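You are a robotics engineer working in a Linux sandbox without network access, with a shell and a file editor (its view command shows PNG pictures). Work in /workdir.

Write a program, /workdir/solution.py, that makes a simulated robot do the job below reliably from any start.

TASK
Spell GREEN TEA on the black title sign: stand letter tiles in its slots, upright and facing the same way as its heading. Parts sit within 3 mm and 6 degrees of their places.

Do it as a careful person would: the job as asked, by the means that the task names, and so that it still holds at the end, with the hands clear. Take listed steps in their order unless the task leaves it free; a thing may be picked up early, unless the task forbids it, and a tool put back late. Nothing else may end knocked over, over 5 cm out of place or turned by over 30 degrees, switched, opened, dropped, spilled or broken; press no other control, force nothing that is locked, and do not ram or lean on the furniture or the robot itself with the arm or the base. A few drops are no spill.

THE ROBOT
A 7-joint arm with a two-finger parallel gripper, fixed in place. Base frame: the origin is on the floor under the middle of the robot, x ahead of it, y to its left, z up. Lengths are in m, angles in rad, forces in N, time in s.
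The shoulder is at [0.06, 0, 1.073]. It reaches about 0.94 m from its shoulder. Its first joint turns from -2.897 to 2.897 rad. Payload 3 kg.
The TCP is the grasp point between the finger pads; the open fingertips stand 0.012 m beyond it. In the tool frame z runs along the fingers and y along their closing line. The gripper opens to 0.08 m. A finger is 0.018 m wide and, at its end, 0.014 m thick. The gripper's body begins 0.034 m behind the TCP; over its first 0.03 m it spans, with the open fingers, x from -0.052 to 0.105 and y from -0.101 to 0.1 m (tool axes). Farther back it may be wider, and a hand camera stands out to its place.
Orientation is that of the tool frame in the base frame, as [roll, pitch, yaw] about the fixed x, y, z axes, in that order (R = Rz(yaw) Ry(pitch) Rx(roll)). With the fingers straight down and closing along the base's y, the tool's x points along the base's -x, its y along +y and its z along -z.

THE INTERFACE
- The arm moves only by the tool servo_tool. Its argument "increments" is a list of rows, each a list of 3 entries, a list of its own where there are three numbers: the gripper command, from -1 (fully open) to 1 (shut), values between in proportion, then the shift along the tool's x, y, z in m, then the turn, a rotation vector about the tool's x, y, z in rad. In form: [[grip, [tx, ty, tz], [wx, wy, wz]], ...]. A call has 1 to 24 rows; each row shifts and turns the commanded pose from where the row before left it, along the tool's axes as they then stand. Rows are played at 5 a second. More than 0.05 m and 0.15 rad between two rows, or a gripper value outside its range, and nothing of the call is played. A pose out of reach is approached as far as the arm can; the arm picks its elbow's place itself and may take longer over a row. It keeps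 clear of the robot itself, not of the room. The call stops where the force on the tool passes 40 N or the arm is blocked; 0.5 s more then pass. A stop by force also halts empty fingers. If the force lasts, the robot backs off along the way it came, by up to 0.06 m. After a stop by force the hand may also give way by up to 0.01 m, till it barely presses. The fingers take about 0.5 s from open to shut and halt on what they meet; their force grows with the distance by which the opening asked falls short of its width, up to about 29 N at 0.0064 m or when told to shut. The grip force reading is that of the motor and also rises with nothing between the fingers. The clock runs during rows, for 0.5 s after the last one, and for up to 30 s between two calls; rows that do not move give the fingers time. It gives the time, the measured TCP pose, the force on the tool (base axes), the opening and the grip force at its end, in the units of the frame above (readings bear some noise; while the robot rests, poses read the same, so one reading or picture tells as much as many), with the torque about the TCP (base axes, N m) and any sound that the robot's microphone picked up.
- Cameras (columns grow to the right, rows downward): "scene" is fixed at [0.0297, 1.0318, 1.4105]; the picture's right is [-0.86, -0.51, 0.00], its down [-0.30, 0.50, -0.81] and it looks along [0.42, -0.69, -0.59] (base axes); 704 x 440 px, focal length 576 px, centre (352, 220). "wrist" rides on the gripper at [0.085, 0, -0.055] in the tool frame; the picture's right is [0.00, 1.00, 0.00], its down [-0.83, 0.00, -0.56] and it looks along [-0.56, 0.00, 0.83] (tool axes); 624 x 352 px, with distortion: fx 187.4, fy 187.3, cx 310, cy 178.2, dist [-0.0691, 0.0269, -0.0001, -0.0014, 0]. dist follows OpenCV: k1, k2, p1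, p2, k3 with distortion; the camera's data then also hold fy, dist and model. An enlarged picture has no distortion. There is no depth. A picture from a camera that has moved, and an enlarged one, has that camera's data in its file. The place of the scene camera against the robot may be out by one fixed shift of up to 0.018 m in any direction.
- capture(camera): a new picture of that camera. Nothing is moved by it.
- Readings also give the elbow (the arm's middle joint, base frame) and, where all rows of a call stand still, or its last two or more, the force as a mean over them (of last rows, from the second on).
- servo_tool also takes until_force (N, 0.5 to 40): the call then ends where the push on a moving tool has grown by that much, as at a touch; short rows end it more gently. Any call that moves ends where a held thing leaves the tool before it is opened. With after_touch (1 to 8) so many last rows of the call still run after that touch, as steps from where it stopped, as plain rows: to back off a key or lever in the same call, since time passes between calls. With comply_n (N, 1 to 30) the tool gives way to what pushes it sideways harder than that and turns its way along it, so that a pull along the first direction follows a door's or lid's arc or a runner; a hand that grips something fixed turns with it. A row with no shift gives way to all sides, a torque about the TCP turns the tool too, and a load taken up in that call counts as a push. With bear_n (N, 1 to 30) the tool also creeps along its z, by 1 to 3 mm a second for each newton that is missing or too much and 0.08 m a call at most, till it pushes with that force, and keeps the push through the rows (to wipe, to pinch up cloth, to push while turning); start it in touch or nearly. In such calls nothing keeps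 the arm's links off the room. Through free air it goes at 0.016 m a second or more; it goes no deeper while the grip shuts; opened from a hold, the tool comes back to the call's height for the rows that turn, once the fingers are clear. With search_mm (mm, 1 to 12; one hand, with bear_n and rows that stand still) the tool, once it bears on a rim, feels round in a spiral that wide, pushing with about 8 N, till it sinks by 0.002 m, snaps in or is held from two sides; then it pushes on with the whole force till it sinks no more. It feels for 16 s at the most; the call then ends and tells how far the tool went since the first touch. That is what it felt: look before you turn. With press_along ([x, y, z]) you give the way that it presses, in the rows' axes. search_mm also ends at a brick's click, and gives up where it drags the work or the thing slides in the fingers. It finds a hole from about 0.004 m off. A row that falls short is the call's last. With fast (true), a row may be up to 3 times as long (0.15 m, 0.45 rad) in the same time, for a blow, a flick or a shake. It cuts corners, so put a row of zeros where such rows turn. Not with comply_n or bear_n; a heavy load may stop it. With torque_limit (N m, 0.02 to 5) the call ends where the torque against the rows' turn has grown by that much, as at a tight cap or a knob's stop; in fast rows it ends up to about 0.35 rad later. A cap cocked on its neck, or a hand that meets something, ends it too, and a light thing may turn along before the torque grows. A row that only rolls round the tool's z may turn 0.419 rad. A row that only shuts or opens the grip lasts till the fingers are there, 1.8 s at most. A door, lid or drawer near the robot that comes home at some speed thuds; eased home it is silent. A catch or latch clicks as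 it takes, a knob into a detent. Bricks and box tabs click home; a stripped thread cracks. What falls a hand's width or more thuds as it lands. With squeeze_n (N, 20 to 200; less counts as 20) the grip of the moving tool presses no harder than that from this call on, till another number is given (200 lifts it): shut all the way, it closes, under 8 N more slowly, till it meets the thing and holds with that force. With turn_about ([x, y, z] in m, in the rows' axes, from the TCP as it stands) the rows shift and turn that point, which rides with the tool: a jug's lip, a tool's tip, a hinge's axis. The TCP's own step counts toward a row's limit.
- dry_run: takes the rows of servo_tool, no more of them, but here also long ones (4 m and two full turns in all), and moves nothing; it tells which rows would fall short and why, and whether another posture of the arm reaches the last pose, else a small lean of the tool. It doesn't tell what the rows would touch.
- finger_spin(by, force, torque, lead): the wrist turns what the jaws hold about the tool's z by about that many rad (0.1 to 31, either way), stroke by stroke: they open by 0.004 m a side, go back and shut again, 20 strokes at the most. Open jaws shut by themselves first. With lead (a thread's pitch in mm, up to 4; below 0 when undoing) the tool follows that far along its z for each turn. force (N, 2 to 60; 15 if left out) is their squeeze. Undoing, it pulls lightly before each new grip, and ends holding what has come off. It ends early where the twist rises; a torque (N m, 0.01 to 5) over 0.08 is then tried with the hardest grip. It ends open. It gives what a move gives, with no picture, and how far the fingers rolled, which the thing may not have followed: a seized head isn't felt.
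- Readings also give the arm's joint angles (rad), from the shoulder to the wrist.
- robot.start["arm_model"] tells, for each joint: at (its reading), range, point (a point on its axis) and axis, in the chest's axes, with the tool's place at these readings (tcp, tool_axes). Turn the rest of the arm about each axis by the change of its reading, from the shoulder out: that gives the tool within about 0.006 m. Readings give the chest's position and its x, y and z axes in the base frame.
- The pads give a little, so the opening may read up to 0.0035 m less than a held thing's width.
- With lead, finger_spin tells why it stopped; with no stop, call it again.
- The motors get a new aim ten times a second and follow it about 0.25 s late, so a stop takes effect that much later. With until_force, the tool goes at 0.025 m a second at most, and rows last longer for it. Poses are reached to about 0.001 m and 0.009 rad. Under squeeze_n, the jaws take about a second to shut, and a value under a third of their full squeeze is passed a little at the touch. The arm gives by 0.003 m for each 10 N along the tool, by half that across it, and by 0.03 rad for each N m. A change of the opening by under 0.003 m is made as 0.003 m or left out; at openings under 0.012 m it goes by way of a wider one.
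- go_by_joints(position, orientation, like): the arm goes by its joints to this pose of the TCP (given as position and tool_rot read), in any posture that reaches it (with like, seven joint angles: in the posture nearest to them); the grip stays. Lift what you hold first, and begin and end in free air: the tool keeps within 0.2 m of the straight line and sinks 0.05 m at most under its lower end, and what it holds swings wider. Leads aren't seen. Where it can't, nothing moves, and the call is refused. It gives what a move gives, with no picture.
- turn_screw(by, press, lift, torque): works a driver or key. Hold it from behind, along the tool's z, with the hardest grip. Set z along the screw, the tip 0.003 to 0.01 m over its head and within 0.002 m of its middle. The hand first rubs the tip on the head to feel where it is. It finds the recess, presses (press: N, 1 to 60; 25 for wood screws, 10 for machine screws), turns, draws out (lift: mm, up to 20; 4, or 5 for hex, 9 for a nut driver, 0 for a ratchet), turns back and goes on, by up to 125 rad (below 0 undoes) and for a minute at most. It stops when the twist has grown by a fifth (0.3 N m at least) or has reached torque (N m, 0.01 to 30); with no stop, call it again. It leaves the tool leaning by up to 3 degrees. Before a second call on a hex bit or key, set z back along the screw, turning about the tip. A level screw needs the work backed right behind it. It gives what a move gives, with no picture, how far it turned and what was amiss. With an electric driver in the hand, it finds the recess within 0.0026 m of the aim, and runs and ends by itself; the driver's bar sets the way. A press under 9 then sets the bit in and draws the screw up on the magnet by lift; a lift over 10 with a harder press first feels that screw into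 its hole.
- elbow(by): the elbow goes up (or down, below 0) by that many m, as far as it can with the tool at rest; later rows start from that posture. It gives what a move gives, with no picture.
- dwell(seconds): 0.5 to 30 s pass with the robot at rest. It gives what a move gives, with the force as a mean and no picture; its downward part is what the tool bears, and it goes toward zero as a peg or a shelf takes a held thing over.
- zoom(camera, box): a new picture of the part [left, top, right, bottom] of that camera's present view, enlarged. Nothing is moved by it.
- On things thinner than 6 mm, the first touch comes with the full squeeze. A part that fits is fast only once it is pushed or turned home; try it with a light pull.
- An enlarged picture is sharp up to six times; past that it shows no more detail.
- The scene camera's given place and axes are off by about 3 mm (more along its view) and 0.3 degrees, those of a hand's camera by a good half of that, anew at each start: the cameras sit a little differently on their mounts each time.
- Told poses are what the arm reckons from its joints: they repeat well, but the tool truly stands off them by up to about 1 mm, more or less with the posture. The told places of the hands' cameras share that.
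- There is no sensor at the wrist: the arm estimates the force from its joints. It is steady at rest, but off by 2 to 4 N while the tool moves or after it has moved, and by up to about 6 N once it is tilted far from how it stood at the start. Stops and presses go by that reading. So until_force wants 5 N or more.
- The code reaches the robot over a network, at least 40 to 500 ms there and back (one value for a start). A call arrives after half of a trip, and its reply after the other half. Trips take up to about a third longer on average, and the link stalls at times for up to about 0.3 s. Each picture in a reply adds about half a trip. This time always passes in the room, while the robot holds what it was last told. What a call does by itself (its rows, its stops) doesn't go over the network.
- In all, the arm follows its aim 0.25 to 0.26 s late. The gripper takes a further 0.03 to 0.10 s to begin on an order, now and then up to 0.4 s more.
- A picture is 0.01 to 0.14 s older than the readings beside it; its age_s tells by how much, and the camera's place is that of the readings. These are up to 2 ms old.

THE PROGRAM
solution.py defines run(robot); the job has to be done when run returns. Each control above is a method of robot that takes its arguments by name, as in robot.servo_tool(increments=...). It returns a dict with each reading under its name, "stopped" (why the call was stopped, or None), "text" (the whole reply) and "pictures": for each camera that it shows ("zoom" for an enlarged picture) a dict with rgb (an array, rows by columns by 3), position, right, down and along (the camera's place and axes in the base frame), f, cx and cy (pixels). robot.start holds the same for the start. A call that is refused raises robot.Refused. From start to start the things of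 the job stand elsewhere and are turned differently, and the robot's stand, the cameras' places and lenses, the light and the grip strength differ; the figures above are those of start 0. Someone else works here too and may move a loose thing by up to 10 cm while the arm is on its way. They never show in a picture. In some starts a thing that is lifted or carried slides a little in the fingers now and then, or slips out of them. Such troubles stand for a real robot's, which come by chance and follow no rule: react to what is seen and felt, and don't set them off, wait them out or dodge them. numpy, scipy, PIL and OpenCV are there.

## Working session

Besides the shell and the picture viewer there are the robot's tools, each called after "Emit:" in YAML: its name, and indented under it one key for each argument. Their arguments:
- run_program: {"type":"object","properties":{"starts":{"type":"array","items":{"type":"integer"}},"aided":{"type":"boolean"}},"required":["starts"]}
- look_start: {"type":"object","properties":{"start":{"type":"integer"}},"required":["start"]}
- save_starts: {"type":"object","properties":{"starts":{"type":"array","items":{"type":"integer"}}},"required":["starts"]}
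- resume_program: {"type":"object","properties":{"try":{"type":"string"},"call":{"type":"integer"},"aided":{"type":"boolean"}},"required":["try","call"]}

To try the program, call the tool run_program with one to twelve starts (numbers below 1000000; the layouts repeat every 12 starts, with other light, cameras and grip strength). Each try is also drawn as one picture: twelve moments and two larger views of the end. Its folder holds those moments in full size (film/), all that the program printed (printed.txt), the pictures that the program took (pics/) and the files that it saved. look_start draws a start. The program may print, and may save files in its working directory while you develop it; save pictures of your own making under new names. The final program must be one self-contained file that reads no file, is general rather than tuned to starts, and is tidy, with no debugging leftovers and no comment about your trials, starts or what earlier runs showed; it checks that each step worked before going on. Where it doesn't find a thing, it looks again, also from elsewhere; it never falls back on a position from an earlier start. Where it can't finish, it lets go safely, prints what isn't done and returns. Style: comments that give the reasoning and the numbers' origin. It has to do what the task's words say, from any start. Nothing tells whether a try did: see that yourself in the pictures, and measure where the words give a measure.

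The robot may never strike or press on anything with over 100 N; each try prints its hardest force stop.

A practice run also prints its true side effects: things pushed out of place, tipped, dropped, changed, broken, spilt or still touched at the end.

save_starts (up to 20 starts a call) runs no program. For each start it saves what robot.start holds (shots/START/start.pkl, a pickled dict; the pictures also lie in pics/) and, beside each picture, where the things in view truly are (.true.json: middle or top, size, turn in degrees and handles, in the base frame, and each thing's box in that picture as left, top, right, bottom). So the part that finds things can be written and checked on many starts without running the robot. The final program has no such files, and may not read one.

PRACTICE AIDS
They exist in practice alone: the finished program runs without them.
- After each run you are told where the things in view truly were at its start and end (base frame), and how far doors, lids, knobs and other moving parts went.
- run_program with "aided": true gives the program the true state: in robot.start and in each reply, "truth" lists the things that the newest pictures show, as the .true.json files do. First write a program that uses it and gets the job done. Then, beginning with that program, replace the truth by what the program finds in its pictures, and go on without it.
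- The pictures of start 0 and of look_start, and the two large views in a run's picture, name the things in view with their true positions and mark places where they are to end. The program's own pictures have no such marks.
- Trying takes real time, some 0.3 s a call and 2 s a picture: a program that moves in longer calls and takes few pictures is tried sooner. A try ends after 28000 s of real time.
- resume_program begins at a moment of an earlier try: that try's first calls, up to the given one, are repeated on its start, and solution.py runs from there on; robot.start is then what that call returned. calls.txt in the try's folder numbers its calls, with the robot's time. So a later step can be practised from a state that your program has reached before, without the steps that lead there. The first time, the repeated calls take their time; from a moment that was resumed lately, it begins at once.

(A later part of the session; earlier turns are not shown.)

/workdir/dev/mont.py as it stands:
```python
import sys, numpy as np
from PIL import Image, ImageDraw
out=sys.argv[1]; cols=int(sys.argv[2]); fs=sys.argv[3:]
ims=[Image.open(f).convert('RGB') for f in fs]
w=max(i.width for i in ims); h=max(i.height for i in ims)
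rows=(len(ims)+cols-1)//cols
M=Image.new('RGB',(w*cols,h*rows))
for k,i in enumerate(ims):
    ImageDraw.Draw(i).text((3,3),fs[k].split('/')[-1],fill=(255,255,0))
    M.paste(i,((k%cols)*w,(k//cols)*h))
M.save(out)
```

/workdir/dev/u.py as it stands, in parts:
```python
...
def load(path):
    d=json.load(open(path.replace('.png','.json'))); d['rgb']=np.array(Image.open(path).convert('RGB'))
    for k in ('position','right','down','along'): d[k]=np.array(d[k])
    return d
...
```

Emit:
run_program:
  starts: [0,1,2,3,4,5,6,7,8,9,10,11]
  aided: true

```text
start 0: the program ran to its end; ended at 18 s after 15 calls; force stops 0; side effects: none; picture: runs/006_start0/film.png
truly, at the start (base frame, m): title sign middle [0.586, 0.529, 0.818], turned -79.0 degrees; letter g tile middle [0.816, 0.279, 0.829], turned 126.0 degrees; letter r tile middle [0.353, 0.69, 0.836], turned -51.0 degrees; letter e tile middle [0.294, 0.642, 0.836], turned -51.0 degrees; letter e tile middle [0.383, 0.653, 0.836], turned -51.0 degrees; letter n tile middle [0.74, 0.194, 0.836], turned -48.0 degrees; letter t tile middle [0.264, 0.678, 0.836], turned -51.0 degrees; letter e tile middle [0.734, 0.315, 0.836], turned -48.0 degrees; letter a tile middle [0.72, 0.152, 0.829], turned 124.0 degrees; letter m tile middle [0.324, 0.605, 0.836], turned -51.0 degrees; oak letter rack middle [0.324, 0.666, 0.808], turned -51.0 degrees; letter s tile middle [0.323, 0.726, 0.836], turned -51.0 degrees
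truly, at the end (base frame, m): title sign middle [0.586, 0.529, 0.818], turned -79.0 degrees; letter g tile middle [0.816, 0.279, 0.829], turned 126.0 degrees; letter r tile middle [0.353, 0.69, 0.836], turned -51.0 degrees; letter e tile middle [0.294, 0.642, 0.836], turned -51.0 degrees; letter e tile middle [0.383, 0.653, 0.836], turned -51.0 degrees; letter n tile middle [0.74, 0.194, 0.836], turned -48.0 degrees; letter t tile middle [0.264, 0.678, 0.836], turned -51.0 degrees; letter e tile middle [0.734, 0.315, 0.836], turned -48.0 degrees; letter a tile middle [0.72, 0.152, 0.829], turned 124.0 degrees; letter m tile middle [0.324, 0.605, 0.836], turned -51.0 degrees; letter s tile middle [0.323, 0.726, 0.836], turned -51.0 degrees; oak letter rack middle [0.324, 0.666, 0.808], turned -51.0 degrees
move [0.1517 0.5331 1.155 ] err [ 0.3  0.  -0.1] [0. 0. 0.] None [-0.2, -0.1, 0.0] [0.05, -0.03, 0.01] 0.0799 [ 1.36 -0.07  0.04  1.93  0.    1.28  1.4 ] 0.8
move [ 0.6245 -0.0793  1.12  ] err [ 0.5 -0.5  0.9] [-0.4  0.1  0. ] None [-0.9, 0.7, 1.1] [0.02, -0.08, 0.0] 0.0799 [ 0.9   0.08 -1.07  1.89  0.07  1.22 -0.05] 5.6
move [0.623  0.0892 1.12  ] err [-0.3  0.3  0.5] [ 1.9 -1.7 -0.5] None [-2.6, -0.3, 1.1] [0.26, -0.31, 0.24] 0.0799 [ 1.01  0.05 -0.87  1.9   0.04  1.21 -0.03] 7.6
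move [0.5723 0.2499 1.12  ] err [ 0.6 -0.1  0.5] [-2.4 -3.4 -3.2] None [-0.4, 0.0, -0.4] [0.2, -0.1, 0.2] 0.0799 [ 1.12  0.04 -0.68  1.9   0.03  1.21 -0.02] 9.6
move [0.4769 0.3887 1.12  ] err [-0.5  0.4  0.7] [ 1.6 -4.  -1.9] None [-1.3, -1.0, 0.4] [0.33, -0.26, 0.15] 0.0799 [ 1.24  0.04 -0.49  1.9   0.02  1.21 -0.01] 11.6
move [0.345  0.4936 1.12  ] err [-0.2 -0.   0.7] [-3.5 -2.1  0.4] None [-0.9, 0.1, -0.7] [0.12, 0.08, 0.12] 0.0799 [ 1.35  0.04 -0.31  1.9   0.01  1.21 -0.01] 13.7
move [0.1882 0.5554 1.12  ] err [-0.7 -0.1  0.5] [ 0.7 -5.9 -2.3] None [-0.6, -1.5, 0.5] [0.32, 0.02, 0.08] 0.0799 [ 1.47  0.04 -0.12  1.9   0.    1.21  0.  ] 15.7
move [0.0202 0.5686 1.12  ] err [-0.  -0.3  0.2] [-1.9 -1.7 -1. ] None [-0.4, 0.2, 0.6] [0.09, -0.12, 0.06] 0.0799 [ 1.58  0.04  0.06  1.9  -0.    1.21  0.  ] 17.7

start 1: the program ran to its end; ended at 20 s after 15 calls; force stops 0; side effects: none; picture: runs/006_start1/film.png
truly, at the start (base frame, m): title sign middle [0.576, 0.485, 0.818], turned 98.0 degrees; letter g tile middle [0.771, 0.242, 0.829], turned -19.0 degrees; letter r tile middle [0.288, 0.697, 0.836], turned -42.0 degrees; letter e tile middle [0.237, 0.641, 0.836], turned -42.0 degrees; letter e tile middle [0.323, 0.665, 0.836], turned -42.0 degrees; letter n tile middle [0.716, 0.142, 0.836], turned -32.0 degrees; letter t tile middle [0.202, 0.672, 0.836], turned -42.0 degrees; letter e tile middle [0.713, 0.277, 0.829], turned -32.0 degrees; letter a tile middle [0.637, 0.192, 0.836], turned -32.0 degrees; letter m tile middle [0.272, 0.609, 0.836], turned -42.0 degrees; oak letter rack middle [0.263, 0.669, 0.808], turned -42.0 degrees
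truly, at the end (base frame, m): title sign middle [0.576, 0.485, 0.818], turned 98.0 degrees; letter g tile middle [0.771, 0.242, 0.829], turned -19.0 degrees; letter r tile middle [0.288, 0.697, 0.836], turned -42.0 degrees; letter e tile middle [0.237, 0.641, 0.836], turned -42.0 degrees; letter e tile middle [0.323, 0.665, 0.836], turned -42.0 degrees; letter n tile middle [0.716, 0.142, 0.836], turned -32.0 degrees; letter t tile middle [0.202, 0.672, 0.836], turned -42.0 degrees; letter e tile middle [0.713, 0.277, 0.829], turned -32.0 degrees; letter a tile middle [0.637, 0.192, 0.836], turned -32.0 degrees; letter m tile middle [0.272, 0.609, 0.836], turned -42.0 degrees; letter s tile middle [0.253, 0.729, 0.836], turned -42.0 degrees; oak letter rack middle [0.263, 0.669, 0.808], turned -42.0 degrees; bottle cap middle [0.319, 0.834, 0.916], turned -35.0 degrees
move [0.3138 0.3696 1.1266] err [0. 0. 0.] [0. 0. 0.] None [0.0, 0.1, -0.2] [-0.01, 0.0, 0.01] 0.0801 [ 0.94 -0.34  0.03  2.28  0.01  1.19  0.96] 0.9
move [ 0.6245 -0.0793  1.12  ] err [0.2 0.5 0.1] [-3.3  2.5  3. ] None [-0.5, -0.2, 0.1] [-0.18, -0.04, -0.01] 0.0801 [ 0.49  0.05 -0.64  1.89  0.03  1.21 -0.02] 4.7
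move [0.623  0.0892 1.12  ] err [ 0.5  0.8 -0.3] [-1.9  1.7  0.5] None [-0.3, -0.3, 0.4] [-0.18, 0.07, -0.11] 0.0801 [ 0.61  0.04 -0.46  1.89  0.02  1.21 -0.01] 7.2
move [0.5723 0.2499 1.12  ] err [ 0.4  0.9 -0.2] [ 0.1  3.4 -2.2] None [0.9, 0.0, 0.5] [-0.14, 0.18, 0.02] 0.0801 [ 0.74  0.04 -0.29  1.89  0.01  1.21 -0.01] 9.7
move [0.4769 0.3887 1.12  ] err [-0.3  0.4 -0.3] [-6.   1.2  2.1] None [1.2, -0.3, -0.2] [-0.14, 0.22, -0.04] 0.0801 [ 0.87  0.04 -0.12  1.89  0.    1.22  0.  ] 12.1
move [0.345  0.4936 1.12  ] err [-0.5  0.9  0. ] [-2.   0.5 -1.6] None [0.7, -1.2, 1.5] [-0.19, 0.1, -0.04] 0.0801 [ 1.    0.04  0.05  1.89 -0.    1.21  0.  ] 14.6
move [0.1882 0.5554 1.12  ] err [-0.2  0.  -0.2] [-1.8 -3.3 -1.3] None [0.2, -1.0, 0.5] [-0.05, 0.01, -0.13] 0.0801 [ 1.13  0.04  0.22  1.9  -0.01  1.21  0.01] 17.0
move [0.0202 0.5686 1.12  ] err [-0.2  0.3  0.1] [-1.1  1.5  4. ] None [0.9, 0.2, 0.1] [-0.2, 0.15, 0.0] 0.0801 [ 1.26  0.04  0.39  1.9  -0.01  1.21  0.01] 19.6

start 2: the program ran to its end; ended at 19 s after 15 calls; force stops 0; side effects: none; picture: runs/006_start2/film.png
truly, at the start (base frame, m): title sign middle [0.712, 0.446, 0.818], turned -122.0 degrees; letter g tile middle [0.863, 0.282, 0.836], turned -43.0 degrees; letter r tile middle [0.392, 0.714, 0.836], turned -66.0 degrees; letter e tile middle [0.323, 0.683, 0.836], turned -66.0 degrees; letter e tile middle [0.411, 0.672, 0.836], turned -66.0 degrees; letter n tile middle [0.812, 0.227, 0.836], turned -43.0 degrees; letter t tile middle [0.303, 0.726, 0.836], turned -66.0 degrees; letter e tile middle [0.795, 0.346, 0.836], turned -43.0 degrees; letter a tile middle [0.743, 0.291, 0.836], turned -43.0 degrees
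truly, at the end (base frame, m): title sign middle [0.712, 0.446, 0.818], turned -122.0 degrees; letter g tile middle [0.863, 0.282, 0.836], turned -43.0 degrees; letter r tile middle [0.392, 0.714, 0.836], turned -66.0 degrees; letter e tile middle [0.323, 0.683, 0.836], turned -66.0 degrees; letter e tile middle [0.411, 0.672, 0.836], turned -66.0 degrees; letter n tile middle [0.812, 0.227, 0.836], turned -43.0 degrees; letter t tile middle [0.303, 0.726, 0.836], turned -66.0 degrees; letter e tile middle [0.795, 0.346, 0.836], turned -43.0 degrees; letter a tile middle [0.743, 0.291, 0.836], turned -43.0 degrees; letter m tile middle [0.342, 0.64, 0.836], turned -66.0 degrees
move [0.3833 0.1536 1.1047] err [0. 0. 0.] [0. 0. 0.] None [-0.1, -0.1, 0.0] [0.0, -0.01, 0.0] 0.0799 [ 0.4  -0.62  0.03  2.57  0.02  1.19  0.42] 0.9
move [ 0.6245 -0.0793  1.12  ] err [-0.2 -0.5 -0.1] [ 3.3 -2.5 -2. ] None [-0.4, 0.8, -2.9] [-0.09, -0.05, 0.11] 0.0799 [ 0.17  0.04 -0.31  1.9   0.02  1.2  -0.01] 3.7
move [0.623  0.0892 1.12  ] err [-0.3  0.   0.2] [-3.9  1.4 -1.5] None [0.7, 0.2, -0.3] [0.03, 0.03, 0.16] 0.0799 [ 0.3   0.04 -0.15  1.9   0.    1.21  0.  ] 6.0
move [0.5723 0.2499 1.12  ] err [-0.4  0.4 -0.2] [ 0.3 -4.3  1.8] None [-0.4, 2.2, -2.1] [-0.19, -0.16, 0.19] 0.0799 [ 0.44  0.03  0.01  1.9  -0.    1.2   0.  ] 8.5
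move [0.4769 0.3887 1.12  ] err [ 0.1  0.3 -0.3] [-1.7  1.2 -4.9] None [1.9, 0.8, -1.7] [-0.07, 0.03, 0.05] 0.0799 [ 0.59  0.04  0.17  1.89 -0.01  1.21  0.01] 10.9
move [0.345  0.4936 1.12  ] err [-0.3 -0.2  0.1] [-4.4 -1.6 -1.6] None [1.1, 0.9, -1.7] [-0.11, 0.17, 0.05] 0.0799 [ 0.73  0.04  0.32  1.9  -0.02  1.21  0.01] 13.3
move [0.1882 0.5554 1.12  ] err [-0.6  0.2  0.3] [-3.3 -0.9 -0.3] None [0.1, 0.2, -2.1] [0.06, -0.15, 0.08] 0.0799 [ 0.87  0.04  0.48  1.89 -0.02  1.22  0.02] 15.6
move [0.0202 0.5686 1.12  ] err [-0.6  0.3  0.2] [2.  0.7 2. ] None [2.5, 1.3, -0.9] [0.02, 0.23, 0.14] 0.0799 [ 1.01  0.04  0.64  1.9  -0.03  1.21  0.02] 18.1

start 3: the program ran to its end; ended at 20 s after 15 calls; force stops 0; side effects: none; picture: runs/006_start3/film.png
truly, at the start (base frame, m): title sign middle [0.554, 0.555, 0.818], turned 77.0 degrees; letter g tile middle [0.787, 0.29, 0.836], turned -36.0 degrees; letter r tile middle [0.363, 0.701, 0.836], turned -54.0 degrees; letter e tile middle [0.302, 0.656, 0.836], turned -54.0 degrees; letter e tile middle [0.391, 0.663, 0.836], turned -54.0 degrees; letter n tile middle [0.785, 0.093, 0.829], turned -13.0 degrees; letter t tile middle [0.205, 0.672, 0.829], turned 129.0 degrees; letter e tile middle [0.711, 0.346, 0.836], turned -36.0 degrees; letter a tile middle [0.666, 0.284, 0.836], turned -36.0 degrees; letter m tile middle [0.33, 0.618, 0.836], turned -54.0 degrees; oak letter rack middle [0.333, 0.678, 0.808], turned -54.0 degrees; letter s tile middle [0.336, 0.739, 0.836], turned -54.0 degrees
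truly, at the end (base frame, m): title sign middle [0.554, 0.555, 0.818], turned 77.0 degrees; letter g tile middle [0.787, 0.29, 0.836], turned -36.0 degrees; letter r tile middle [0.363, 0.701, 0.836], turned -54.0 degrees; letter e tile middle [0.302, 0.656, 0.836], turned -54.0 degrees; letter e tile middle [0.391, 0.663, 0.836], turned -54.0 degrees; letter n tile middle [0.785, 0.093, 0.829], turned -13.0 degrees; letter t tile middle [0.205, 0.672, 0.829], turned 129.0 degrees; letter e tile middle [0.711, 0.346, 0.836], turned -36.0 degrees; letter a tile middle [0.666, 0.284, 0.836], turned -36.0 degrees; letter m tile middle [0.33, 0.618, 0.836], turned -54.0 degrees
move [0.2146 0.4683 1.1   ] err [ 0.1 -0.1  0.1] [ 1.2  0.  -0. ] None [-0.7, -1.1, -0.9] [-0.14, -0.03, 0.23] 0.08 [ 1.24 -0.18  0.01  2.2   0.    1.12  1.25] 0.8
move [ 0.6245 -0.0793  1.12  ] err [-0.8 -0.7 -0.9] [ 0.4 -0.1 -2. ] None [0.0, -1.7, -0.8] [0.12, 0.05, 0.27] 0.08 [ 0.76  0.06 -0.92  1.9   0.05  1.21 -0.03] 5.4
move [0.623  0.0892 1.12  ] err [-0.5 -1.1 -0.4] [-1.9  1.7 -1.5] None [1.3, -1.2, 0.1] [-0.09, 0.14, 0.07] 0.08 [ 0.87  0.05 -0.73  1.9   0.03  1.21 -0.02] 7.7
move [0.5723 0.2499 1.12  ] err [-0.1 -0.5 -0.7] [ 0.1  3.4 -2.2] None [-1.5, -1.7, -0.2] [-0.13, -0.18, 0.32] 0.08 [ 0.99  0.04 -0.54  1.9   0.03  1.21 -0.02] 10.0
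move [0.4769 0.3887 1.12  ] err [ 0.7 -0.6 -0.8] [-2.5  0.4 -3.9] None [-1.3, -1.8, -0.7] [-0.12, 0.03, 0.14] 0.08 [ 1.11  0.04 -0.36  1.9   0.01  1.21 -0.01] 12.3
move [0.345  0.4936 1.12  ] err [-0.3 -0.2 -0.2] [ 2.5  0.4 -1.6] None [-0.2, -0.6, -0.2] [-0.07, -0.13, 0.18] 0.08 [ 1.23  0.03 -0.18  1.9   0.01  1.2  -0.  ] 14.6
move [0.1882 0.5554 1.12  ] err [-0.   0.4  0. ] [ 0.4  1.6 -0.3] None [-1.3, -0.3, -0.4] [-0.11, -0.16, 0.19] 0.08 [ 1.35  0.04 -0.    1.9   0.    1.21 -0.  ] 16.9
move [0.0202 0.5686 1.12  ] err [-0.   0.6 -0.3] [-3.   0.4  2. ] None [-0.2, -1.5, 0.6] [0.02, 0.09, 0.18] 0.08 [ 1.46  0.04  0.18  1.89 -0.01  1.21  0.  ] 19.2

start 4: the program ran to its end; ended at 19 s after 15 calls; force stops 0; side effects: none; picture: runs/006_start4/film.png
truly, at the start (base frame, m): title sign middle [0.602, 0.55, 0.818], turned -74.0 degrees; letter g tile middle [0.79, 0.233, 0.836], turned -41.0 degrees; letter r tile middle [0.29, 0.705, 0.836], turned -54.0 degrees; letter e tile middle [0.229, 0.659, 0.836], turned -54.0 degrees; letter e tile middle [0.318, 0.667, 0.836], turned -54.0 degrees; letter n tile middle [0.741, 0.175, 0.836], turned -41.0 degrees; letter t tile middle [0.201, 0.697, 0.836], turned -54.0 degrees; letter e tile middle [0.719, 0.294, 0.836], turned -41.0 degrees; letter a tile middle [0.669, 0.236, 0.836], turned -41.0 degrees; letter k tile middle [0.705, 0.206, 0.836], turned -41.0 degrees; walnut letter rack middle [0.73, 0.235, 0.808], turned -41.0 degrees; letter l tile middle [0.754, 0.264, 0.836], turned -41.0 degrees
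truly, at the end (base frame, m): title sign middle [0.602, 0.55, 0.818], turned -74.0 degrees; letter g tile middle [0.79, 0.233, 0.836], turned -41.0 degrees; letter r tile middle [0.29, 0.705, 0.836], turned -54.0 degrees; letter e tile middle [0.229, 0.659, 0.836], turned -54.0 degrees; letter e tile middle [0.318, 0.667, 0.836], turned -54.0 degrees; letter n tile middle [0.741, 0.175, 0.836], turned -41.0 degrees; letter t tile middle [0.201, 0.697, 0.836], turned -54.0 degrees; letter e tile middle [0.719, 0.294, 0.836], turned -41.0 degrees; letter a tile middle [0.669, 0.236, 0.836], turned -41.0 degrees; letter m tile middle [0.257, 0.622, 0.836], turned -54.0 degrees; oak letter rack middle [0.259, 0.682, 0.808], turned -54.0 degrees; letter s tile middle [0.262, 0.742, 0.836], turned -54.0 degrees
move [0.517  0.0581 1.1   ] err [ 0.1 -0.4  0.8] [ 0. -2. -0.] None [0.0, 1.7, 1.1] [-0.22, 0.07, -0.15] 0.08 [ 0.11 -0.28  0.02  2.3   0.    1.12  0.12] 1.1
move [ 0.6245 -0.0793  1.12  ] err [ 0.1 -0.8 -0.1] [-1.3  2.2  1. ] None [-0.9, 0.3, 1.6] [-0.06, 0.01, -0.12] 0.08 [-0.02  0.04 -0.13  1.9   0.    1.21 -0.01] 3.1
move [0.623  0.0892 1.12  ] err [-0.1  0.3 -0.4] [-3.9  1.4 -3.5] None [-2.8, -0.6, 1.8] [0.08, -0.37, -0.1] 0.08 [ 0.13  0.04  0.03  1.9  -0.    1.21  0.01] 5.7
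move [0.5723 0.2499 1.12  ] err [-0.2  0.6  0.4] [-2.3  1.1  1.8] None [0.2, 1.0, 1.5] [-0.07, -0.04, -0.02] 0.08 [ 0.28  0.04  0.18  1.9  -0.01  1.21  0.  ] 8.3
move [0.4769 0.3887 1.12  ] err [-0.4  0.5 -0.2] [ 1.3  3.9 -1.9] None [-3.1, 2.2, 2.1] [-0.2, -0.49, 0.0] 0.08 [ 0.43  0.04  0.33  1.9  -0.01  1.21  0.01] 10.8
move [0.345  0.4936 1.12  ] err [ 0.2  0.4 -0.4] [-2.   0.5 -1.6] None [0.2, 1.5, 1.7] [-0.15, 0.07, -0.02] 0.08 [ 0.58  0.04  0.48  1.9  -0.02  1.21  0.02] 13.3
move [0.1882 0.5554 1.12  ] err [-0.7  0.3 -0.3] [ 1.6 -2.  -0.3] None [-2.3, 2.2, 1.9] [-0.19, -0.05, -0.06] 0.08 [ 0.73  0.04  0.63  1.9  -0.03  1.21  0.02] 15.8
move [0.0202 0.5686 1.12  ] err [ 0.1  0.1 -0.3] [ 2.2 -3.4 -0. ] None [-0.6, 2.5, 2.2] [-0.12, 0.01, -0.05] 0.08 [ 0.87  0.05  0.78  1.9  -0.04  1.21  0.03] 18.2

start 5: the program ran to its end; ended at 14 s after 15 calls; force stops 0; side effects: none; picture: runs/006_start5/film.png
truly, at the start (base frame, m): title sign middle [0.521, 0.442, 0.818], turned 44.0 degrees; letter g tile middle [0.781, 0.064, 0.836], turned -49.0 degrees; letter r tile middle [0.396, 0.501, 0.836], turned -47.0 degrees; letter e tile middle [0.275, 0.467, 0.829], turned 134.0 degrees; letter e tile middle [0.428, 0.467, 0.836], turned -47.0 degrees; letter n tile middle [0.723, 0.014, 0.836], turned -49.0 degrees; letter t tile middle [0.318, 0.422, 0.829], turned -46.0 degrees; letter e tile middle [0.819, 0.122, 0.829], turned -78.0 degrees; letter a tile middle [0.662, 0.085, 0.836], turned -49.0 degrees; letter k tile middle [0.693, 0.05, 0.836], turned -49.0 degrees; walnut letter rack middle [0.722, 0.075, 0.808], turned -49.0 degrees; letter l tile middle [0.75, 0.099, 0.836], turned -49.0 degrees
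truly, at the end (base frame, m): title sign middle [0.521, 0.442, 0.818], turned 44.0 degrees; letter g tile middle [0.781, 0.064, 0.836], turned -49.0 degrees; letter r tile middle [0.396, 0.501, 0.836], turned -47.0 degrees; letter e tile middle [0.275, 0.467, 0.829], turned 134.0 degrees; letter e tile middle [0.428, 0.467, 0.836], turned -47.0 degrees; letter n tile middle [0.723, 0.014, 0.836], turned -49.0 degrees; letter t tile middle [0.318, 0.422, 0.829], turned -46.0 degrees; letter e tile middle [0.819, 0.122, 0.829], turned -78.0 degrees; letter a tile middle [0.662, 0.085, 0.836], turned -49.0 degrees; bottle cap middle [0.39, 0.692, 0.916], turned -35.0 degrees; letter s tile middle [0.364, 0.536, 0.836], turned -47.0 degrees
move [0.5489 0.0075 1.1   ] err [ 0.4 -0.4 -0.2] [0. 0. 0.] None [-0.7, -1.4, 0.1] [0.07, -0.04, 0.14] 0.0801 [ 0.02 -0.2   0.    2.22  0.    1.12  0.02] 1.0
move [ 0.6245 -0.0793  1.12  ] err [ 0.1 -1.1 -0.1] [-0.3  2.1  0. ] None [-1.1, -0.7, 0.0] [0.1, -0.18, 0.2] 0.0801 [-0.06  0.04 -0.08  1.89  0.    1.21 -0.  ] 2.4
move [0.623  0.0892 1.12  ] err [-0.1 -0.1 -0.2] [1.6 0.3 3.5] None [-0.2, -0.5, 0.7] [0.1, -0.06, 0.04] 0.0801 [ 0.09  0.04  0.07  1.9   0.    1.21 -0.  ] 4.3
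move [0.5723 0.2499 1.12  ] err [0.4 0.2 0. ] [-3.2 -1.6  2.8] None [-1.3, -0.6, -0.8] [0.09, -0.32, 0.15] 0.0801 [ 0.24  0.04  0.22  1.9  -0.01  1.21  0.  ] 6.3
move [0.4769 0.3887 1.12  ] err [-0.6 -0.1  0.2] [ 1.1 -1.7  0.1] None [-0.8, -1.1, -0.1] [0.11, -0.24, 0.09] 0.0801 [ 0.39  0.04  0.37  1.9  -0.01  1.21  0.01] 8.2
move [0.345  0.4936 1.12  ] err [-0.1  0.4  0.4] [-0.3 -0.5  0.4] None [-0.5, -0.9, -0.2] [-0.02, -0.17, 0.07] 0.0801 [ 0.54  0.04  0.52  1.9  -0.02  1.21  0.02] 10.2
move [0.1882 0.5554 1.12  ] err [-0.2 -0.4  0.3] [-2.8 -3.1  1.7] None [-0.2, -0.4, 0.9] [0.04, -0.05, -0.04] 0.0801 [ 0.69  0.04  0.67  1.9  -0.04  1.21  0.02] 12.1
move [0.0202 0.5686 1.12  ] err [-1.  -0.1  0.2] [-3.9 -1.9 -0. ] None [-0.6, -0.8, 0.0] [0.13, -0.14, 0.09] 0.0801 [ 0.84  0.05  0.82  1.89 -0.04  1.22  0.03] 14.0

start 6: the program ran to its end; ended at 17 s after 15 calls; force stops 0; side effects: none; picture: runs/006_start6/film.png
truly, at the start (base frame, m): title sign middle [0.509, 0.467, 0.818], turned -34.0 degrees; letter g tile middle [0.738, 0.193, 0.836], turned -21.0 degrees; letter r tile middle [0.257, 0.673, 0.836], turned -35.0 degrees; letter e tile middle [0.214, 0.61, 0.836], turned -35.0 degrees; letter e tile middle [0.296, 0.646, 0.836], turned -35.0 degrees; letter n tile middle [0.711, 0.122, 0.836], turned -21.0 degrees; letter t tile middle [0.134, 0.62, 0.829], turned 147.0 degrees; letter e tile middle [0.65, 0.227, 0.836], turned -21.0 degrees; letter a tile middle [0.623, 0.156, 0.836], turned -21.0 degrees; letter m tile middle [0.253, 0.583, 0.836], turned -35.0 degrees; oak letter rack middle [0.236, 0.641, 0.808], turned -35.0 degrees; letter s tile middle [0.219, 0.699, 0.836], turned -35.0 degrees; bottle cap middle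 [0.284, 0.798, 0.916], turned -35.0 degrees; bitters bottle middle [0.284, 0.798, 0.865], turned -35.0 degrees
truly, at the end (base frame, m): title sign middle [0.509, 0.467, 0.818], turned -34.0 degrees; letter g tile middle [0.738, 0.193, 0.836], turned -21.0 degrees; letter r tile middle [0.257, 0.673, 0.836], turned -35.0 degrees; letter e tile middle [0.214, 0.61, 0.836], turned -35.0 degrees; letter e tile middle [0.296, 0.646, 0.836], turned -35.0 degrees; letter n tile middle [0.711, 0.122, 0.836], turned -21.0 degrees; letter t tile middle [0.134, 0.62, 0.829], turned 147.0 degrees; letter e tile middle [0.65, 0.227, 0.836], turned -21.0 degrees; letter a tile middle [0.623, 0.156, 0.836], turned -21.0 degrees; letter m tile middle [0.253, 0.583, 0.836], turned -35.0 degrees; letter s tile middle [0.219, 0.699, 0.836], turned -35.0 degrees; oak letter rack middle [0.236, 0.641, 0.808], turned -35.0 degrees; bottle cap middle [0.284, 0.798, 0.916], turned -35.0 degrees; bitters bottle middle [0.284, 0.798, 0.865], turned -35.0 degrees
move [0.2171 0.47   1.1259] err [0. 0. 0.] [0. 0. 0.] None [0.0, 0.0, -0.1] [-0.03, -0.01, -0.04] 0.0799 [ 1.23 -0.19  0.01  2.14  0.    1.19  1.25] 0.8
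move [ 0.6245 -0.0793  1.12  ] err [-0.8 -1.   1.1] [-1.1 -3.9  4. ] None [-1.3, -0.7, 0.9] [0.1, -0.06, -0.09] 0.0799 [ 0.78  0.05 -0.95  1.9   0.05  1.21 -0.04] 5.1
move [0.623  0.0892 1.12  ] err [-0.6 -0.4  0.9] [-2.6 -0.4 -5.5] None [-0.3, -1.6, 0.9] [0.14, -0.06, -0.05] 0.0799 [ 0.9   0.04 -0.75  1.9   0.03  1.21 -0.02] 7.0
move [0.5723 0.2499 1.12  ] err [-0.4  0.   0.6] [-2.4 -3.4 -5.2] None [-1.2, -1.3, 0.7] [0.1, -0.16, -0.09] 0.0799 [ 1.01  0.04 -0.56  1.9   0.02  1.21 -0.01] 9.1
move [0.4769 0.3887 1.12  ] err [-0.4 -0.   0.1] [ 0.3  0.3 -5.9] None [-0.1, -1.0, 1.2] [0.08, -0.06, -0.07] 0.0799 [ 1.13  0.04 -0.39  1.9   0.02  1.21 -0.  ] 10.9
move [0.345  0.4936 1.12  ] err [-0.2  0.1  0.7] [-1.8 -3.1 -3.6] None [-1.9, 1.0, 0.0] [-0.1, -0.24, -0.08] 0.0799 [ 1.25  0.04 -0.21  1.9   0.    1.21  0.  ] 12.8
move [0.1882 0.5554 1.12  ] err [-0.1  0.3  1. ] [ 3.  -0.3 -3.3] None [-0.7, -0.4, 0.1] [0.07, -0.12, -0.05] 0.0799 [ 1.37  0.04 -0.02  1.9   0.    1.21  0.  ] 14.7
move [0.0202 0.5686 1.12  ] err [-0.3  0.2  0. ] [-3.7 -3.9 -5. ] None [-2.4, -1.3, -0.3] [0.1, -0.49, -0.05] 0.0799 [ 1.49  0.04  0.16  1.89 -0.01  1.21  0.01] 16.6

start 7: the program ran to its end; ended at 18 s after 15 calls; force stops 0; side effects: none; picture: runs/006_start7/film.png
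truly, at the start (base frame, m): title sign middle [0.504, 0.534, 0.818], turned -159.0 degrees; letter g tile middle [0.77, 0.249, 0.829], turned 129.0 degrees; letter r tile middle [0.153, 0.648, 0.829], turned -83.0 degrees; letter e tile middle [0.24, 0.621, 0.836], turned -67.0 degrees; letter e tile middle [0.328, 0.607, 0.836], turned -67.0 degrees; letter n tile middle [0.706, 0.152, 0.836], turned -45.0 degrees; letter t tile middle [0.222, 0.664, 0.836], turned -67.0 degrees; letter e tile middle [0.717, 0.3, 0.829], turned 140.0 degrees; letter a tile middle [0.593, 0.323, 0.829], turned 148.0 degrees; letter m tile middle [0.258, 0.578, 0.836], turned -67.0 degrees
truly, at the end (base frame, m): title sign middle [0.504, 0.534, 0.818], turned -159.0 degrees; letter g tile middle [0.77, 0.249, 0.829], turned 129.0 degrees; letter r tile middle [0.153, 0.648, 0.829], turned -83.0 degrees; letter e tile middle [0.24, 0.621, 0.836], turned -67.0 degrees; letter e tile middle [0.328, 0.607, 0.836], turned -67.0 degrees; letter n tile middle [0.706, 0.152, 0.836], turned -45.0 degrees; letter t tile middle [0.222, 0.664, 0.836], turned -67.0 degrees; letter e tile middle [0.717, 0.3, 0.829], turned 140.0 degrees; letter a tile middle [0.593, 0.323, 0.829], turned 148.0 degrees; letter m tile middle [0.258, 0.578, 0.836], turned -67.0 degrees; oak letter rack middle [0.275, 0.636, 0.808], turned -67.0 degrees; letter s tile middle [0.292, 0.694, 0.836], turned -67.0 degrees; bottle cap middle [0.319, 0.834, 0.916], turned -35.0 degrees
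move [0.3877 0.3411 1.1536] err [0. 0. 0.] [0. 0. 0.] None [-0.2, 0.0, 0.0] [0.01, -0.02, 0.0] 0.08 [ 0.8  -0.27  0.    2.15  0.    1.26  0.81] 0.8
move [ 0.6245 -0.0793  1.12  ] err [ 0.  -0.2 -0.1] [-1.6  0.2  1. ] None [-0.5, 0.3, 0.4] [0.09, -0.08, -0.05] 0.08 [ 0.37  0.04 -0.51  1.9   0.02  1.21 -0.02] 4.4
move [0.623  0.0892 1.12  ] err [ 0.   0.2 -0.2] [-1.2  3.9  1.5] None [-0.6, 0.8, -0.4] [0.02, -0.18, 0.04] 0.08 [ 0.5   0.04 -0.34  1.89  0.01  1.21 -0.01] 6.6
move [0.5723 0.2499 1.12  ] err [0.1 0.3 0.3] [ 2.3 -1.1 -3.2] None [-0.4, -0.9, -0.3] [0.17, -0.15, 0.12] 0.08 [ 0.63  0.04 -0.18  1.9   0.01  1.21 -0.  ] 9.0
move [0.4769 0.3887 1.12  ] err [-0.2  0.9 -0.2] [-0.2  2.5 -1.9] None [1.5, -0.5, -0.7] [-0.09, -0.04, 0.12] 0.08 [ 0.76  0.04 -0.01  1.9   0.    1.21  0.  ] 11.4
move [0.345  0.4936 1.12  ] err [-0.4  0.1 -0.2] [-2.5 -0.4  0.4] None [0.9, -0.7, -0.3] [-0.05, -0.06, -0.13] 0.08 [ 0.9   0.04  0.16  1.9  -0.01  1.21  0.01] 13.6
move [0.1882 0.5554 1.12  ] err [-0.   0.3 -0.1] [ 3.3  0.9 -5.3] None [0.9, 0.5, 0.1] [0.14, -0.11, -0.01] 0.08 [ 1.03  0.04  0.32  1.9  -0.01  1.21  0.01] 15.8
move [0.0202 0.5686 1.12  ] err [-1.   0.2  0.4] [ 1.9  1.7 -0. ] None [0.8, 0.5, 0.8] [0.01, 0.1, 0.03] 0.08 [ 1.16  0.04  0.49  1.9  -0.02  1.21  0.01] 18.1

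start 8: the program ran to its end; ended at 18 s after 15 calls; force stops 0; side effects: none; picture: runs/006_start8/film.png
truly, at the start (base frame, m): title sign middle [0.636, 0.481, 0.818], turned -179.0 degrees; letter g tile middle [0.893, 0.164, 0.836], turned -59.0 degrees; letter r tile middle [0.395, 0.634, 0.836], turned -42.0 degrees; letter e tile middle [0.344, 0.578, 0.836], turned -42.0 degrees; letter e tile middle [0.43, 0.602, 0.836], turned -42.0 degrees; letter n tile middle [0.848, 0.09, 0.829], turned -148.0 degrees; letter t tile middle [0.26, 0.604, 0.829], turned -72.0 degrees; letter e tile middle [0.845, 0.245, 0.836], turned -59.0 degrees; letter a tile middle [0.729, 0.217, 0.829], turned -68.0 degrees; letter m tile middle [0.379, 0.546, 0.836], turned -42.0 degrees; oak letter rack middle [0.37, 0.606, 0.808], turned -43.0 degrees; letter s tile middle [0.361, 0.666, 0.836], turned -42.0 degrees
truly, at the end (base frame, m): title sign middle [0.636, 0.481, 0.818], turned -179.0 degrees; letter g tile middle [0.893, 0.164, 0.836], turned -59.0 degrees; letter r tile middle [0.395, 0.634, 0.836], turned -42.0 degrees; letter e tile middle [0.344, 0.578, 0.836], turned -42.0 degrees; letter e tile middle [0.43, 0.602, 0.836], turned -42.0 degrees; letter n tile middle [0.848, 0.09, 0.829], turned -148.0 degrees; letter t tile middle [0.26, 0.604, 0.829], turned -72.0 degrees; letter e tile middle [0.845, 0.245, 0.836], turned -59.0 degrees; letter a tile middle [0.729, 0.217, 0.829], turned -68.0 degrees
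move [0.0996 0.4453 1.1   ] err [ 0.3 -0.1  0.7] [ 1. -0. -0.] None [0.6, -1.1, 0.1] [0.04, 0.15, -0.03] 0.0799 [ 1.24 -0.34  0.22  2.34  0.08  1.13  1.42] 0.8
move [ 0.6245 -0.0793  1.12  ] err [-0.6 -0.2  0.9] [ 0. -4.  2.] None [0.3, 0.4, 0.9] [-0.11, -0.11, -0.01] 0.0799 [ 0.78  0.05 -0.93  1.9   0.04  1.21 -0.04] 5.4
move [0.623  0.0892 1.12  ] err [-0.4  0.   0.9] [-1.1 -3.2  1.5] None [-0.3, -0.2, -0.5] [-0.08, -0.05, 0.11] 0.0799 [ 0.89  0.04 -0.74  1.9   0.03  1.21 -0.02] 7.4
move [0.5723 0.2499 1.12  ] err [-0.4  0.4  1.3] [ 3.2 -2.9 -0.2] None [0.5, 1.3, -0.5] [-0.19, 0.04, 0.0] 0.0799 [ 1.    0.04 -0.56  1.9   0.02  1.21 -0.02] 9.4
move [0.4769 0.3887 1.12  ] err [-0.5  0.3  1.7] [ 2.5 -0.4  0.1] None [0.4, -1.6, -0.5] [0.09, 0.14, -0.02] 0.0799 [ 1.12  0.04 -0.37  1.9   0.01  1.21 -0.01] 11.4
move [0.345  0.4936 1.12  ] err [-0.4  0.1  1.4] [-1.1 -5.8  1.4] None [-0.7, -1.1, -0.7] [0.1, -0.03, 0.06] 0.0799 [ 1.24  0.04 -0.2   1.9   0.    1.21 -0.  ] 13.4
move [0.1882 0.5554 1.12  ] err [-0.8  0.2  1.1] [-2.8 -3.  -1.3] None [0.6, 0.3, -1.2] [0.0, 0.07, -0.01] 0.0799 [ 1.36  0.04 -0.01  1.9  -0.    1.21  0.  ] 15.6
move [0.0202 0.5686 1.12  ] err [-0.3  0.3  0.4] [-0.5 -7.6 -2. ] None [2.4, -0.8, 0.4] [0.0, 0.14, 0.04] 0.0799 [ 1.48  0.04  0.17  1.89 -0.01  1.21  0.01] 17.8

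start 9: the program ran to its end; ended at 22 s after 15 calls; force stops 0; side effects: none; picture: runs/006_start9/film.png
truly, at the start (base frame, m): title sign middle [0.476, 0.627, 0.818], turned 53.0 degrees; letter g tile middle [0.786, 0.262, 0.836], turned -65.0 degrees; letter r tile middle [0.302, 0.757, 0.836], turned -28.0 degrees; letter e tile middle [0.266, 0.69, 0.836], turned -28.0 degrees; letter e tile middle [0.344, 0.735, 0.836], turned -28.0 degrees; letter n tile middle [0.717, 0.23, 0.836], turned -65.0 degrees; letter t tile middle [0.225, 0.713, 0.836], turned -28.0 degrees; letter e tile middle [0.747, 0.347, 0.836], turned -65.0 degrees; letter a tile middle [0.678, 0.315, 0.836], turned -65.0 degrees
truly, at the end (base frame, m): title sign middle [0.476, 0.627, 0.818], turned 53.0 degrees; letter g tile middle [0.786, 0.262, 0.836], turned -65.0 degrees; letter r tile middle [0.302, 0.757, 0.836], turned -28.0 degrees; letter e tile middle [0.266, 0.69, 0.836], turned -28.0 degrees; letter e tile middle [0.344, 0.735, 0.836], turned -28.0 degrees; letter n tile middle [0.717, 0.23, 0.836], turned -65.0 degrees; letter t tile middle [0.225, 0.713, 0.836], turned -28.0 degrees; letter e tile middle [0.747, 0.347, 0.836], turned -65.0 degrees; letter a tile middle [0.678, 0.315, 0.836], turned -65.0 degrees; letter m tile middle [0.308, 0.668, 0.836], turned -28.0 degrees; letter s tile middle [0.261, 0.78, 0.836], turned -28.0 degrees; oak letter rack middle [0.284, 0.724, 0.808], turned -28.0 degrees
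move [-0.0674  0.4163  1.125 ] err [0.2 0.  0. ] [0. 0. 0.] None [0.0, 0.0, 0.0] [0.0, 0.0, 0.0] 0.0799 [ 1.33 -0.43  0.48  2.32  0.2   1.21  1.69] 0.8
move [ 0.6245 -0.0793  1.12  ] err [ 0.7 -0.7 -1.4] [1.3 4.9 2. ] None [0.0, 1.5, -1.5] [-0.12, 0.01, 0.08] 0.0799 [ 1.08  0.13 -1.28  1.89  0.14  1.22 -0.1 ] 6.3
move [0.623  0.0892 1.12  ] err [ 0.2  0.  -0.8] [0.4 0.1 1.5] None [-1.2, -1.1, -0.7] [0.01, -0.04, -0.12] 0.0799 [ 1.3   0.09 -1.18  1.9   0.09  1.21 -0.07] 8.7
move [0.5723 0.2499 1.12  ] err [-0.1  0.3 -0.5] [ 2.7 -2.  -0.2] None [1.9, 0.3, -1.0] [-0.09, 0.31, -0.17] 0.0799 [ 1.41  0.06 -0.98  1.9   0.05  1.2  -0.04] 11.2
move [0.4769 0.3887 1.12  ] err [-0.1 -0.1  0.1] [ 0.9 -1.9 -1.9] None [0.6, 0.1, -0.9] [0.08, 0.1, -0.14] 0.0799 [ 1.52  0.05 -0.78  1.9   0.04  1.21 -0.02] 13.6
move [0.345  0.4936 1.12  ] err [ 0.5 -0.2  0.6] [ 2.5  0.4 -1.6] None [1.8, -0.3, -3.2] [0.13, 0.28, -0.14] 0.0799 [ 1.62  0.04 -0.59  1.9   0.03  1.21 -0.02] 15.8
move [0.1882 0.5554 1.12  ] err [-0.   0.4  0.6] [ 1.6 -2.  -5.3] None [0.8, -1.7, -3.5] [0.16, 0.15, -0.21] 0.0799 [ 1.72  0.04 -0.39  1.9   0.01  1.21 -0.  ] 18.3
move [0.0202 0.5686 1.12  ] err [1.4 0.5 0.7] [ 9.  1. -2.] None [-1.1, 0.2, -1.6] [-0.11, -0.14, 0.03] 0.0799 [ 1.82  0.03 -0.19  1.9   0.01  1.2  -0.  ] 21.4

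start 10: the program ran to its end; ended at 19 s after 15 calls; force stops 0; side effects: none; picture: runs/006_start10/film.png
truly, at the start (base frame, m): title sign middle [0.532, 0.484, 0.818], turned -142.0 degrees; letter g tile middle [0.903, 0.117, 0.829], turned 133.0 degrees; letter r tile middle [0.4, 0.608, 0.829], turned -70.0 degrees; letter e tile middle [0.326, 0.512, 0.836], turned -43.0 degrees; letter e tile middle [0.412, 0.535, 0.836], turned -43.0 degrees; letter n tile middle [0.774, 0.039, 0.836], turned -55.0 degrees; letter t tile middle [0.291, 0.544, 0.836], turned -43.0 degrees; letter e tile middle [0.781, 0.16, 0.836], turned -55.0 degrees; letter a tile middle [0.719, 0.116, 0.836], turned -55.0 degrees; letter m tile middle [0.36, 0.48, 0.836], turned -43.0 degrees; oak letter rack middle [0.352, 0.54, 0.808], turned -43.0 degrees; letter s tile middle [0.344, 0.6, 0.836], turned -43.0 degrees; letter k tile middle [0.746, 0.077, 0.836], turned -55.0 degrees
truly, at the end (base frame, m): title sign middle [0.532, 0.484, 0.818], turned -142.0 degrees; letter g tile middle [0.903, 0.117, 0.829], turned 133.0 degrees; letter r tile middle [0.4, 0.608, 0.829], turned -70.0 degrees; letter e tile middle [0.326, 0.512, 0.836], turned -43.0 degrees; letter e tile middle [0.412, 0.535, 0.836], turned -43.0 degrees; letter n tile middle [0.774, 0.039, 0.836], turned -55.0 degrees; letter t tile middle [0.291, 0.544, 0.836], turned -43.0 degrees; letter e tile middle [0.781, 0.16, 0.836], turned -55.0 degrees; letter a tile middle [0.719, 0.116, 0.836], turned -55.0 degrees; letter s tile middle [0.344, 0.6, 0.836], turned -43.0 degrees
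move [0.3957 0.2273 1.1   ] err [-0.4 -0.5  0.8] [ 1.2 -0.   0. ] None [-2.4, -2.3, -2.4] [0.54, -0.2, -0.12] 0.0801 [ 0.59 -0.46  0.    2.46  0.    1.14  0.59] 1.1
move [ 0.6245 -0.0793  1.12  ] err [ 0.  -0.5 -0.4] [2.4 5.7 2. ] None [-3.9, -0.2, -1.1] [0.25, -0.16, 0.0] 0.0801 [ 0.27  0.04 -0.42  1.89  0.02  1.22 -0.02] 4.1
move [0.623  0.0892 1.12  ] err [ 0.   0.  -0.2] [-3.5 -0.6  3.5] None [-4.4, -2.5, -1.6] [0.3, -0.22, -0.04] 0.0801 [ 0.4   0.04 -0.25  1.9   0.    1.21 -0.01] 6.5
move [0.5723 0.2499 1.12  ] err [-0.6  0.   0. ] [-1.4 -0.7 -0.2] None [-3.3, -3.7, -2.1] [0.64, -0.22, -0.12] 0.0801 [ 0.54  0.03 -0.09  1.9   0.    1.21  0.  ] 8.9
move [0.4769 0.3887 1.12  ] err [-0.1 -0.   0.2] [ 2.5 -0.4  0.1] None [-1.5, -2.0, -0.3] [0.31, 0.08, -0.22] 0.0801 [ 0.68  0.04  0.08  1.9  -0.    1.21  0.  ] 11.3
move [0.345  0.4936 1.12  ] err [-0.4 -0.1 -0.2] [ 0.9 -2.4 -1.6] None [-2.0, -3.0, -1.6] [0.49, 0.05, -0.07] 0.0801 [ 0.82  0.04  0.24  1.9  -0.01  1.21  0.01] 13.7
move [0.1882 0.5554 1.12  ] err [-0.6  0.2  0.4] [-0.4 -1.6 -1.3] None [-3.1, -2.9, -0.1] [0.33, -0.19, -0.14] 0.0801 [ 0.95  0.04  0.4   1.9  -0.02  1.21  0.01] 16.1
move [0.0202 0.5686 1.12  ] err [-0.4 -0.1 -0.1] [ 0.1 -1.6 -0. ] None [-1.8, 0.6, -1.5] [-0.02, -0.09, 0.04] 0.0801 [ 1.09  0.04  0.56  1.9  -0.03  1.21  0.02] 18.5

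start 11: the program ran to its end; ended at 18 s after 15 calls; force stops 0; side effects: none; picture: runs/006_start11/film.png
truly, at the start (base frame, m): title sign middle [0.609, 0.467, 0.818], turned -88.0 degrees; letter g tile middle [0.84, 0.113, 0.836], turned -51.0 degrees; letter r tile middle [0.348, 0.568, 0.836], turned -45.0 degrees; letter e tile middle [0.294, 0.514, 0.836], turned -45.0 degrees; letter e tile middle [0.255, 0.613, 0.829], turned -148.0 degrees; letter n tile middle [0.781, 0.065, 0.836], turned -51.0 degrees; letter t tile middle [0.261, 0.547, 0.836], turned -45.0 degrees; letter e tile middle [0.78, 0.185, 0.836], turned -51.0 degrees; letter a tile middle [0.721, 0.137, 0.836], turned -51.0 degrees; letter m tile middle [0.327, 0.481, 0.836], turned -45.0 degrees; letter s tile middle [0.315, 0.601, 0.836], turned -45.0 degrees; oak letter rack middle [0.321, 0.541, 0.808], turned -45.0 degrees; bottle cap middle [0.39, 0.763, 0.916], turned -35.0 degrees; bitters bottle middle [0.39, 0.763, 0.865], turned -35.0 degrees
truly, at the end (base frame, m): title sign middle [0.609, 0.467, 0.818], turned -88.0 degrees; letter g tile middle [0.84, 0.113, 0.836], turned -51.0 degrees; letter r tile middle [0.348, 0.568, 0.836], turned -45.0 degrees; letter e tile middle [0.294, 0.514, 0.836], turned -45.0 degrees; letter e tile middle [0.255, 0.613, 0.829], turned -148.0 degrees; letter n tile middle [0.781, 0.065, 0.836], turned -51.0 degrees; letter t tile middle [0.261, 0.547, 0.836], turned -45.0 degrees; letter e tile middle [0.78, 0.185, 0.836], turned -51.0 degrees; letter a tile middle [0.721, 0.137, 0.836], turned -51.0 degrees; letter s tile middle [0.315, 0.601, 0.836], turned -45.0 degrees; letter m tile middle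 [0.327, 0.481, 0.836], turned -45.0 degrees; oak letter rack middle [0.321, 0.541, 0.808], turned -45.0 degrees
move [0.1798 0.4756 1.1   ] err [ 0.4 -0.2 -0.4] [0. 0. 0.] None [-1.6, -0.4, 1.2] [-0.06, -0.2, -0.05] 0.0799 [ 1.31 -0.19  0.01  2.21  0.    1.12  1.32] 0.8
move [ 0.6245 -0.0793  1.12  ] err [ 0.5  0.6 -0.3] [ 3.6 -0.5  2. ] None [-1.1, -0.9, 0.0] [0.08, -0.09, -0.09] 0.0799 [ 0.88  0.07 -1.05  1.9   0.07  1.21 -0.05] 5.3
move [0.623  0.0892 1.12  ] err [ 0.2  1.  -0.2] [-1.3 -2.2  0.5] None [-1.1, 1.1, 0.1] [-0.08, -0.14, -0.02] 0.0799 [ 1.    0.05 -0.85  1.9   0.04  1.21 -0.03] 7.5
move [0.5723 0.2499 1.12  ] err [-0.  1.  0.] [-2.3  1.1  3.8] None [-0.9, -0.6, 0.2] [0.02, -0.05, 0.03] 0.0799 [ 1.11  0.05 -0.66  1.89  0.03  1.21 -0.02] 9.7
move [0.4769 0.3887 1.12  ] err [-1.1  0.8 -0.2] [ 2.5 -0.4  0.1] None [-0.2, 0.8, -0.5] [-0.04, -0.08, 0.02] 0.0799 [ 1.22  0.04 -0.48  1.9   0.02  1.21 -0.01] 11.8
move [0.345  0.4936 1.12  ] err [-1.1  0.2 -0.2] [-0.1 -4.1 -1.6] None [-1.1, -0.4, 0.4] [0.01, -0.21, 0.08] 0.0799 [ 1.34  0.04 -0.3   1.9   0.01  1.21 -0.  ] 13.9
move [0.1882 0.5554 1.12  ] err [-1.2 -0.2 -0.1] [-2.1 -0.1 -0.3] None [0.9, 1.0, 0.7] [0.07, 0.03, 0.0] 0.0799 [ 1.45  0.04 -0.11  1.9   0.    1.21  0.  ] 16.0
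move [0.0202 0.5686 1.12  ] err [-1.2 -0.2 -0.3] [-1.7 -3.7 -0. ] None [-1.2, -0.2, 0.9] [0.13, -0.05, 0.01] 0.0799 [ 1.57  0.04  0.08  1.9  -0.01  1.21  0.01] 18.1
```

```bash
cd /workdir; ls runs/006_start8/pics/*zoom.png | tr '\n' ' '; python3 dev/mont.py dev/m.png 2 $(ls runs/006_start8/pics/*zoom.png) $(ls runs/006_start9/pics/*zoom.png | sed -n 5p)
python3 - <<'EOF'
import pickle,numpy as np
for s in range(12):
    L=pickle.load(open(f'/workdir/runs/006_start{s}/log.pkl','rb'))
    T={}
    for r in L:
        for t in r.get('truth',[]): T[(t['name'],tuple(np.round(t['centre'],3)))]=t
    pickle.dump(list(T.values()),open(f'/workdir/dev/truth{s}.pkl','wb'))
    if s==6:
        for t in T.values():
            if not t['name'].startswith('letter'): print(t['name'],t['centre'],t['size'],t['yaw'])
    tiles=[t for t in T.values() if t['name'].startswith('letter')]
    b=[t for t in T.values() if t['name']=='bottle cap']
    o=[]
    for t in tiles:
        if b:
            y=np.radians(t['yaw']); d=np.array(b[0]['centre'][:2])-t['centre'][:2]
            u,v=d@[np.cos(y),np.sin(y)],d@[-np.sin(y),np.cos(y)]
            if np.hypot(u,v)<0.18 and t['name'][7] in 'grenta': o.append((t['name'][7],round(float(u),3),round(float(v),3)))
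    print(s,len(tiles),o)
EOF
```

```text
runs/006_start8/pics/004_zoom.png runs/006_start8/pics/006_zoom.png runs/006_start8/pics/008_zoom.png runs/006_start8/pics/011_zoom.png runs/006_start8/pics/013_zoom.png runs/006_start8/pics/015_zoom.png runs/006_start8/pics/018_zoom.png 0 12 [('r', -0.138, 0.113)]
1 12 [('r', -0.069, 0.123), ('e', -0.116, 0.123)]
2 12 [('r', -0.128, 0.093)]
3 12 [('r', -0.141, 0.091)]
4 12 [('r', -0.095, 0.148)]
5 12 []
title sign [0.509, 0.467, 0.818] [0.39, 0.062, 0.036] -34.0
oak letter rack [0.236, 0.641, 0.808] [0.152, 0.13, 0.016] -35.0
bottle cap [0.284, 0.798, 0.916] [0.023, 0.023, 0.033] -35.0
bitters bottle [0.284, 0.798, 0.865] [0.044, 0.044, 0.129] -35.0
walnut letter rack [0.681, 0.175, 0.808] [0.152, 0.13, 0.016] -21.0
shot glass [0.891, 0.212, 0.83] [0.05, 0.049, 0.06] -45.0
small shaker cap [0.876, 0.503, 0.934] [0.038, 0.038, 0.025] -67.0
shaker strainer top [0.876, 0.503, 0.911] [0.073, 0.071, 0.046] -67.0
highball glass [0.757, 0.616, 0.887] [0.059, 0.058, 0.146] -45.0
bottle cap [0.506, 0.839, 1.112] [0.03, 0.03, 0.024] -57.0
green liqueur bottle [0.506, 0.839, 0.967] [0.078, 0.078, 0.307] -57.0
6 12 [('r', -0.05, 0.118), ('e', -0.097, 0.118)]
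7 12 []
8 12 [('r', -0.087, 0.142)]
9 12 [('r', -0.054, 0.138), ('e', -0.101, 0.137)]
10 12 [('r', -0.104, 0.065)]
11 12 []
```

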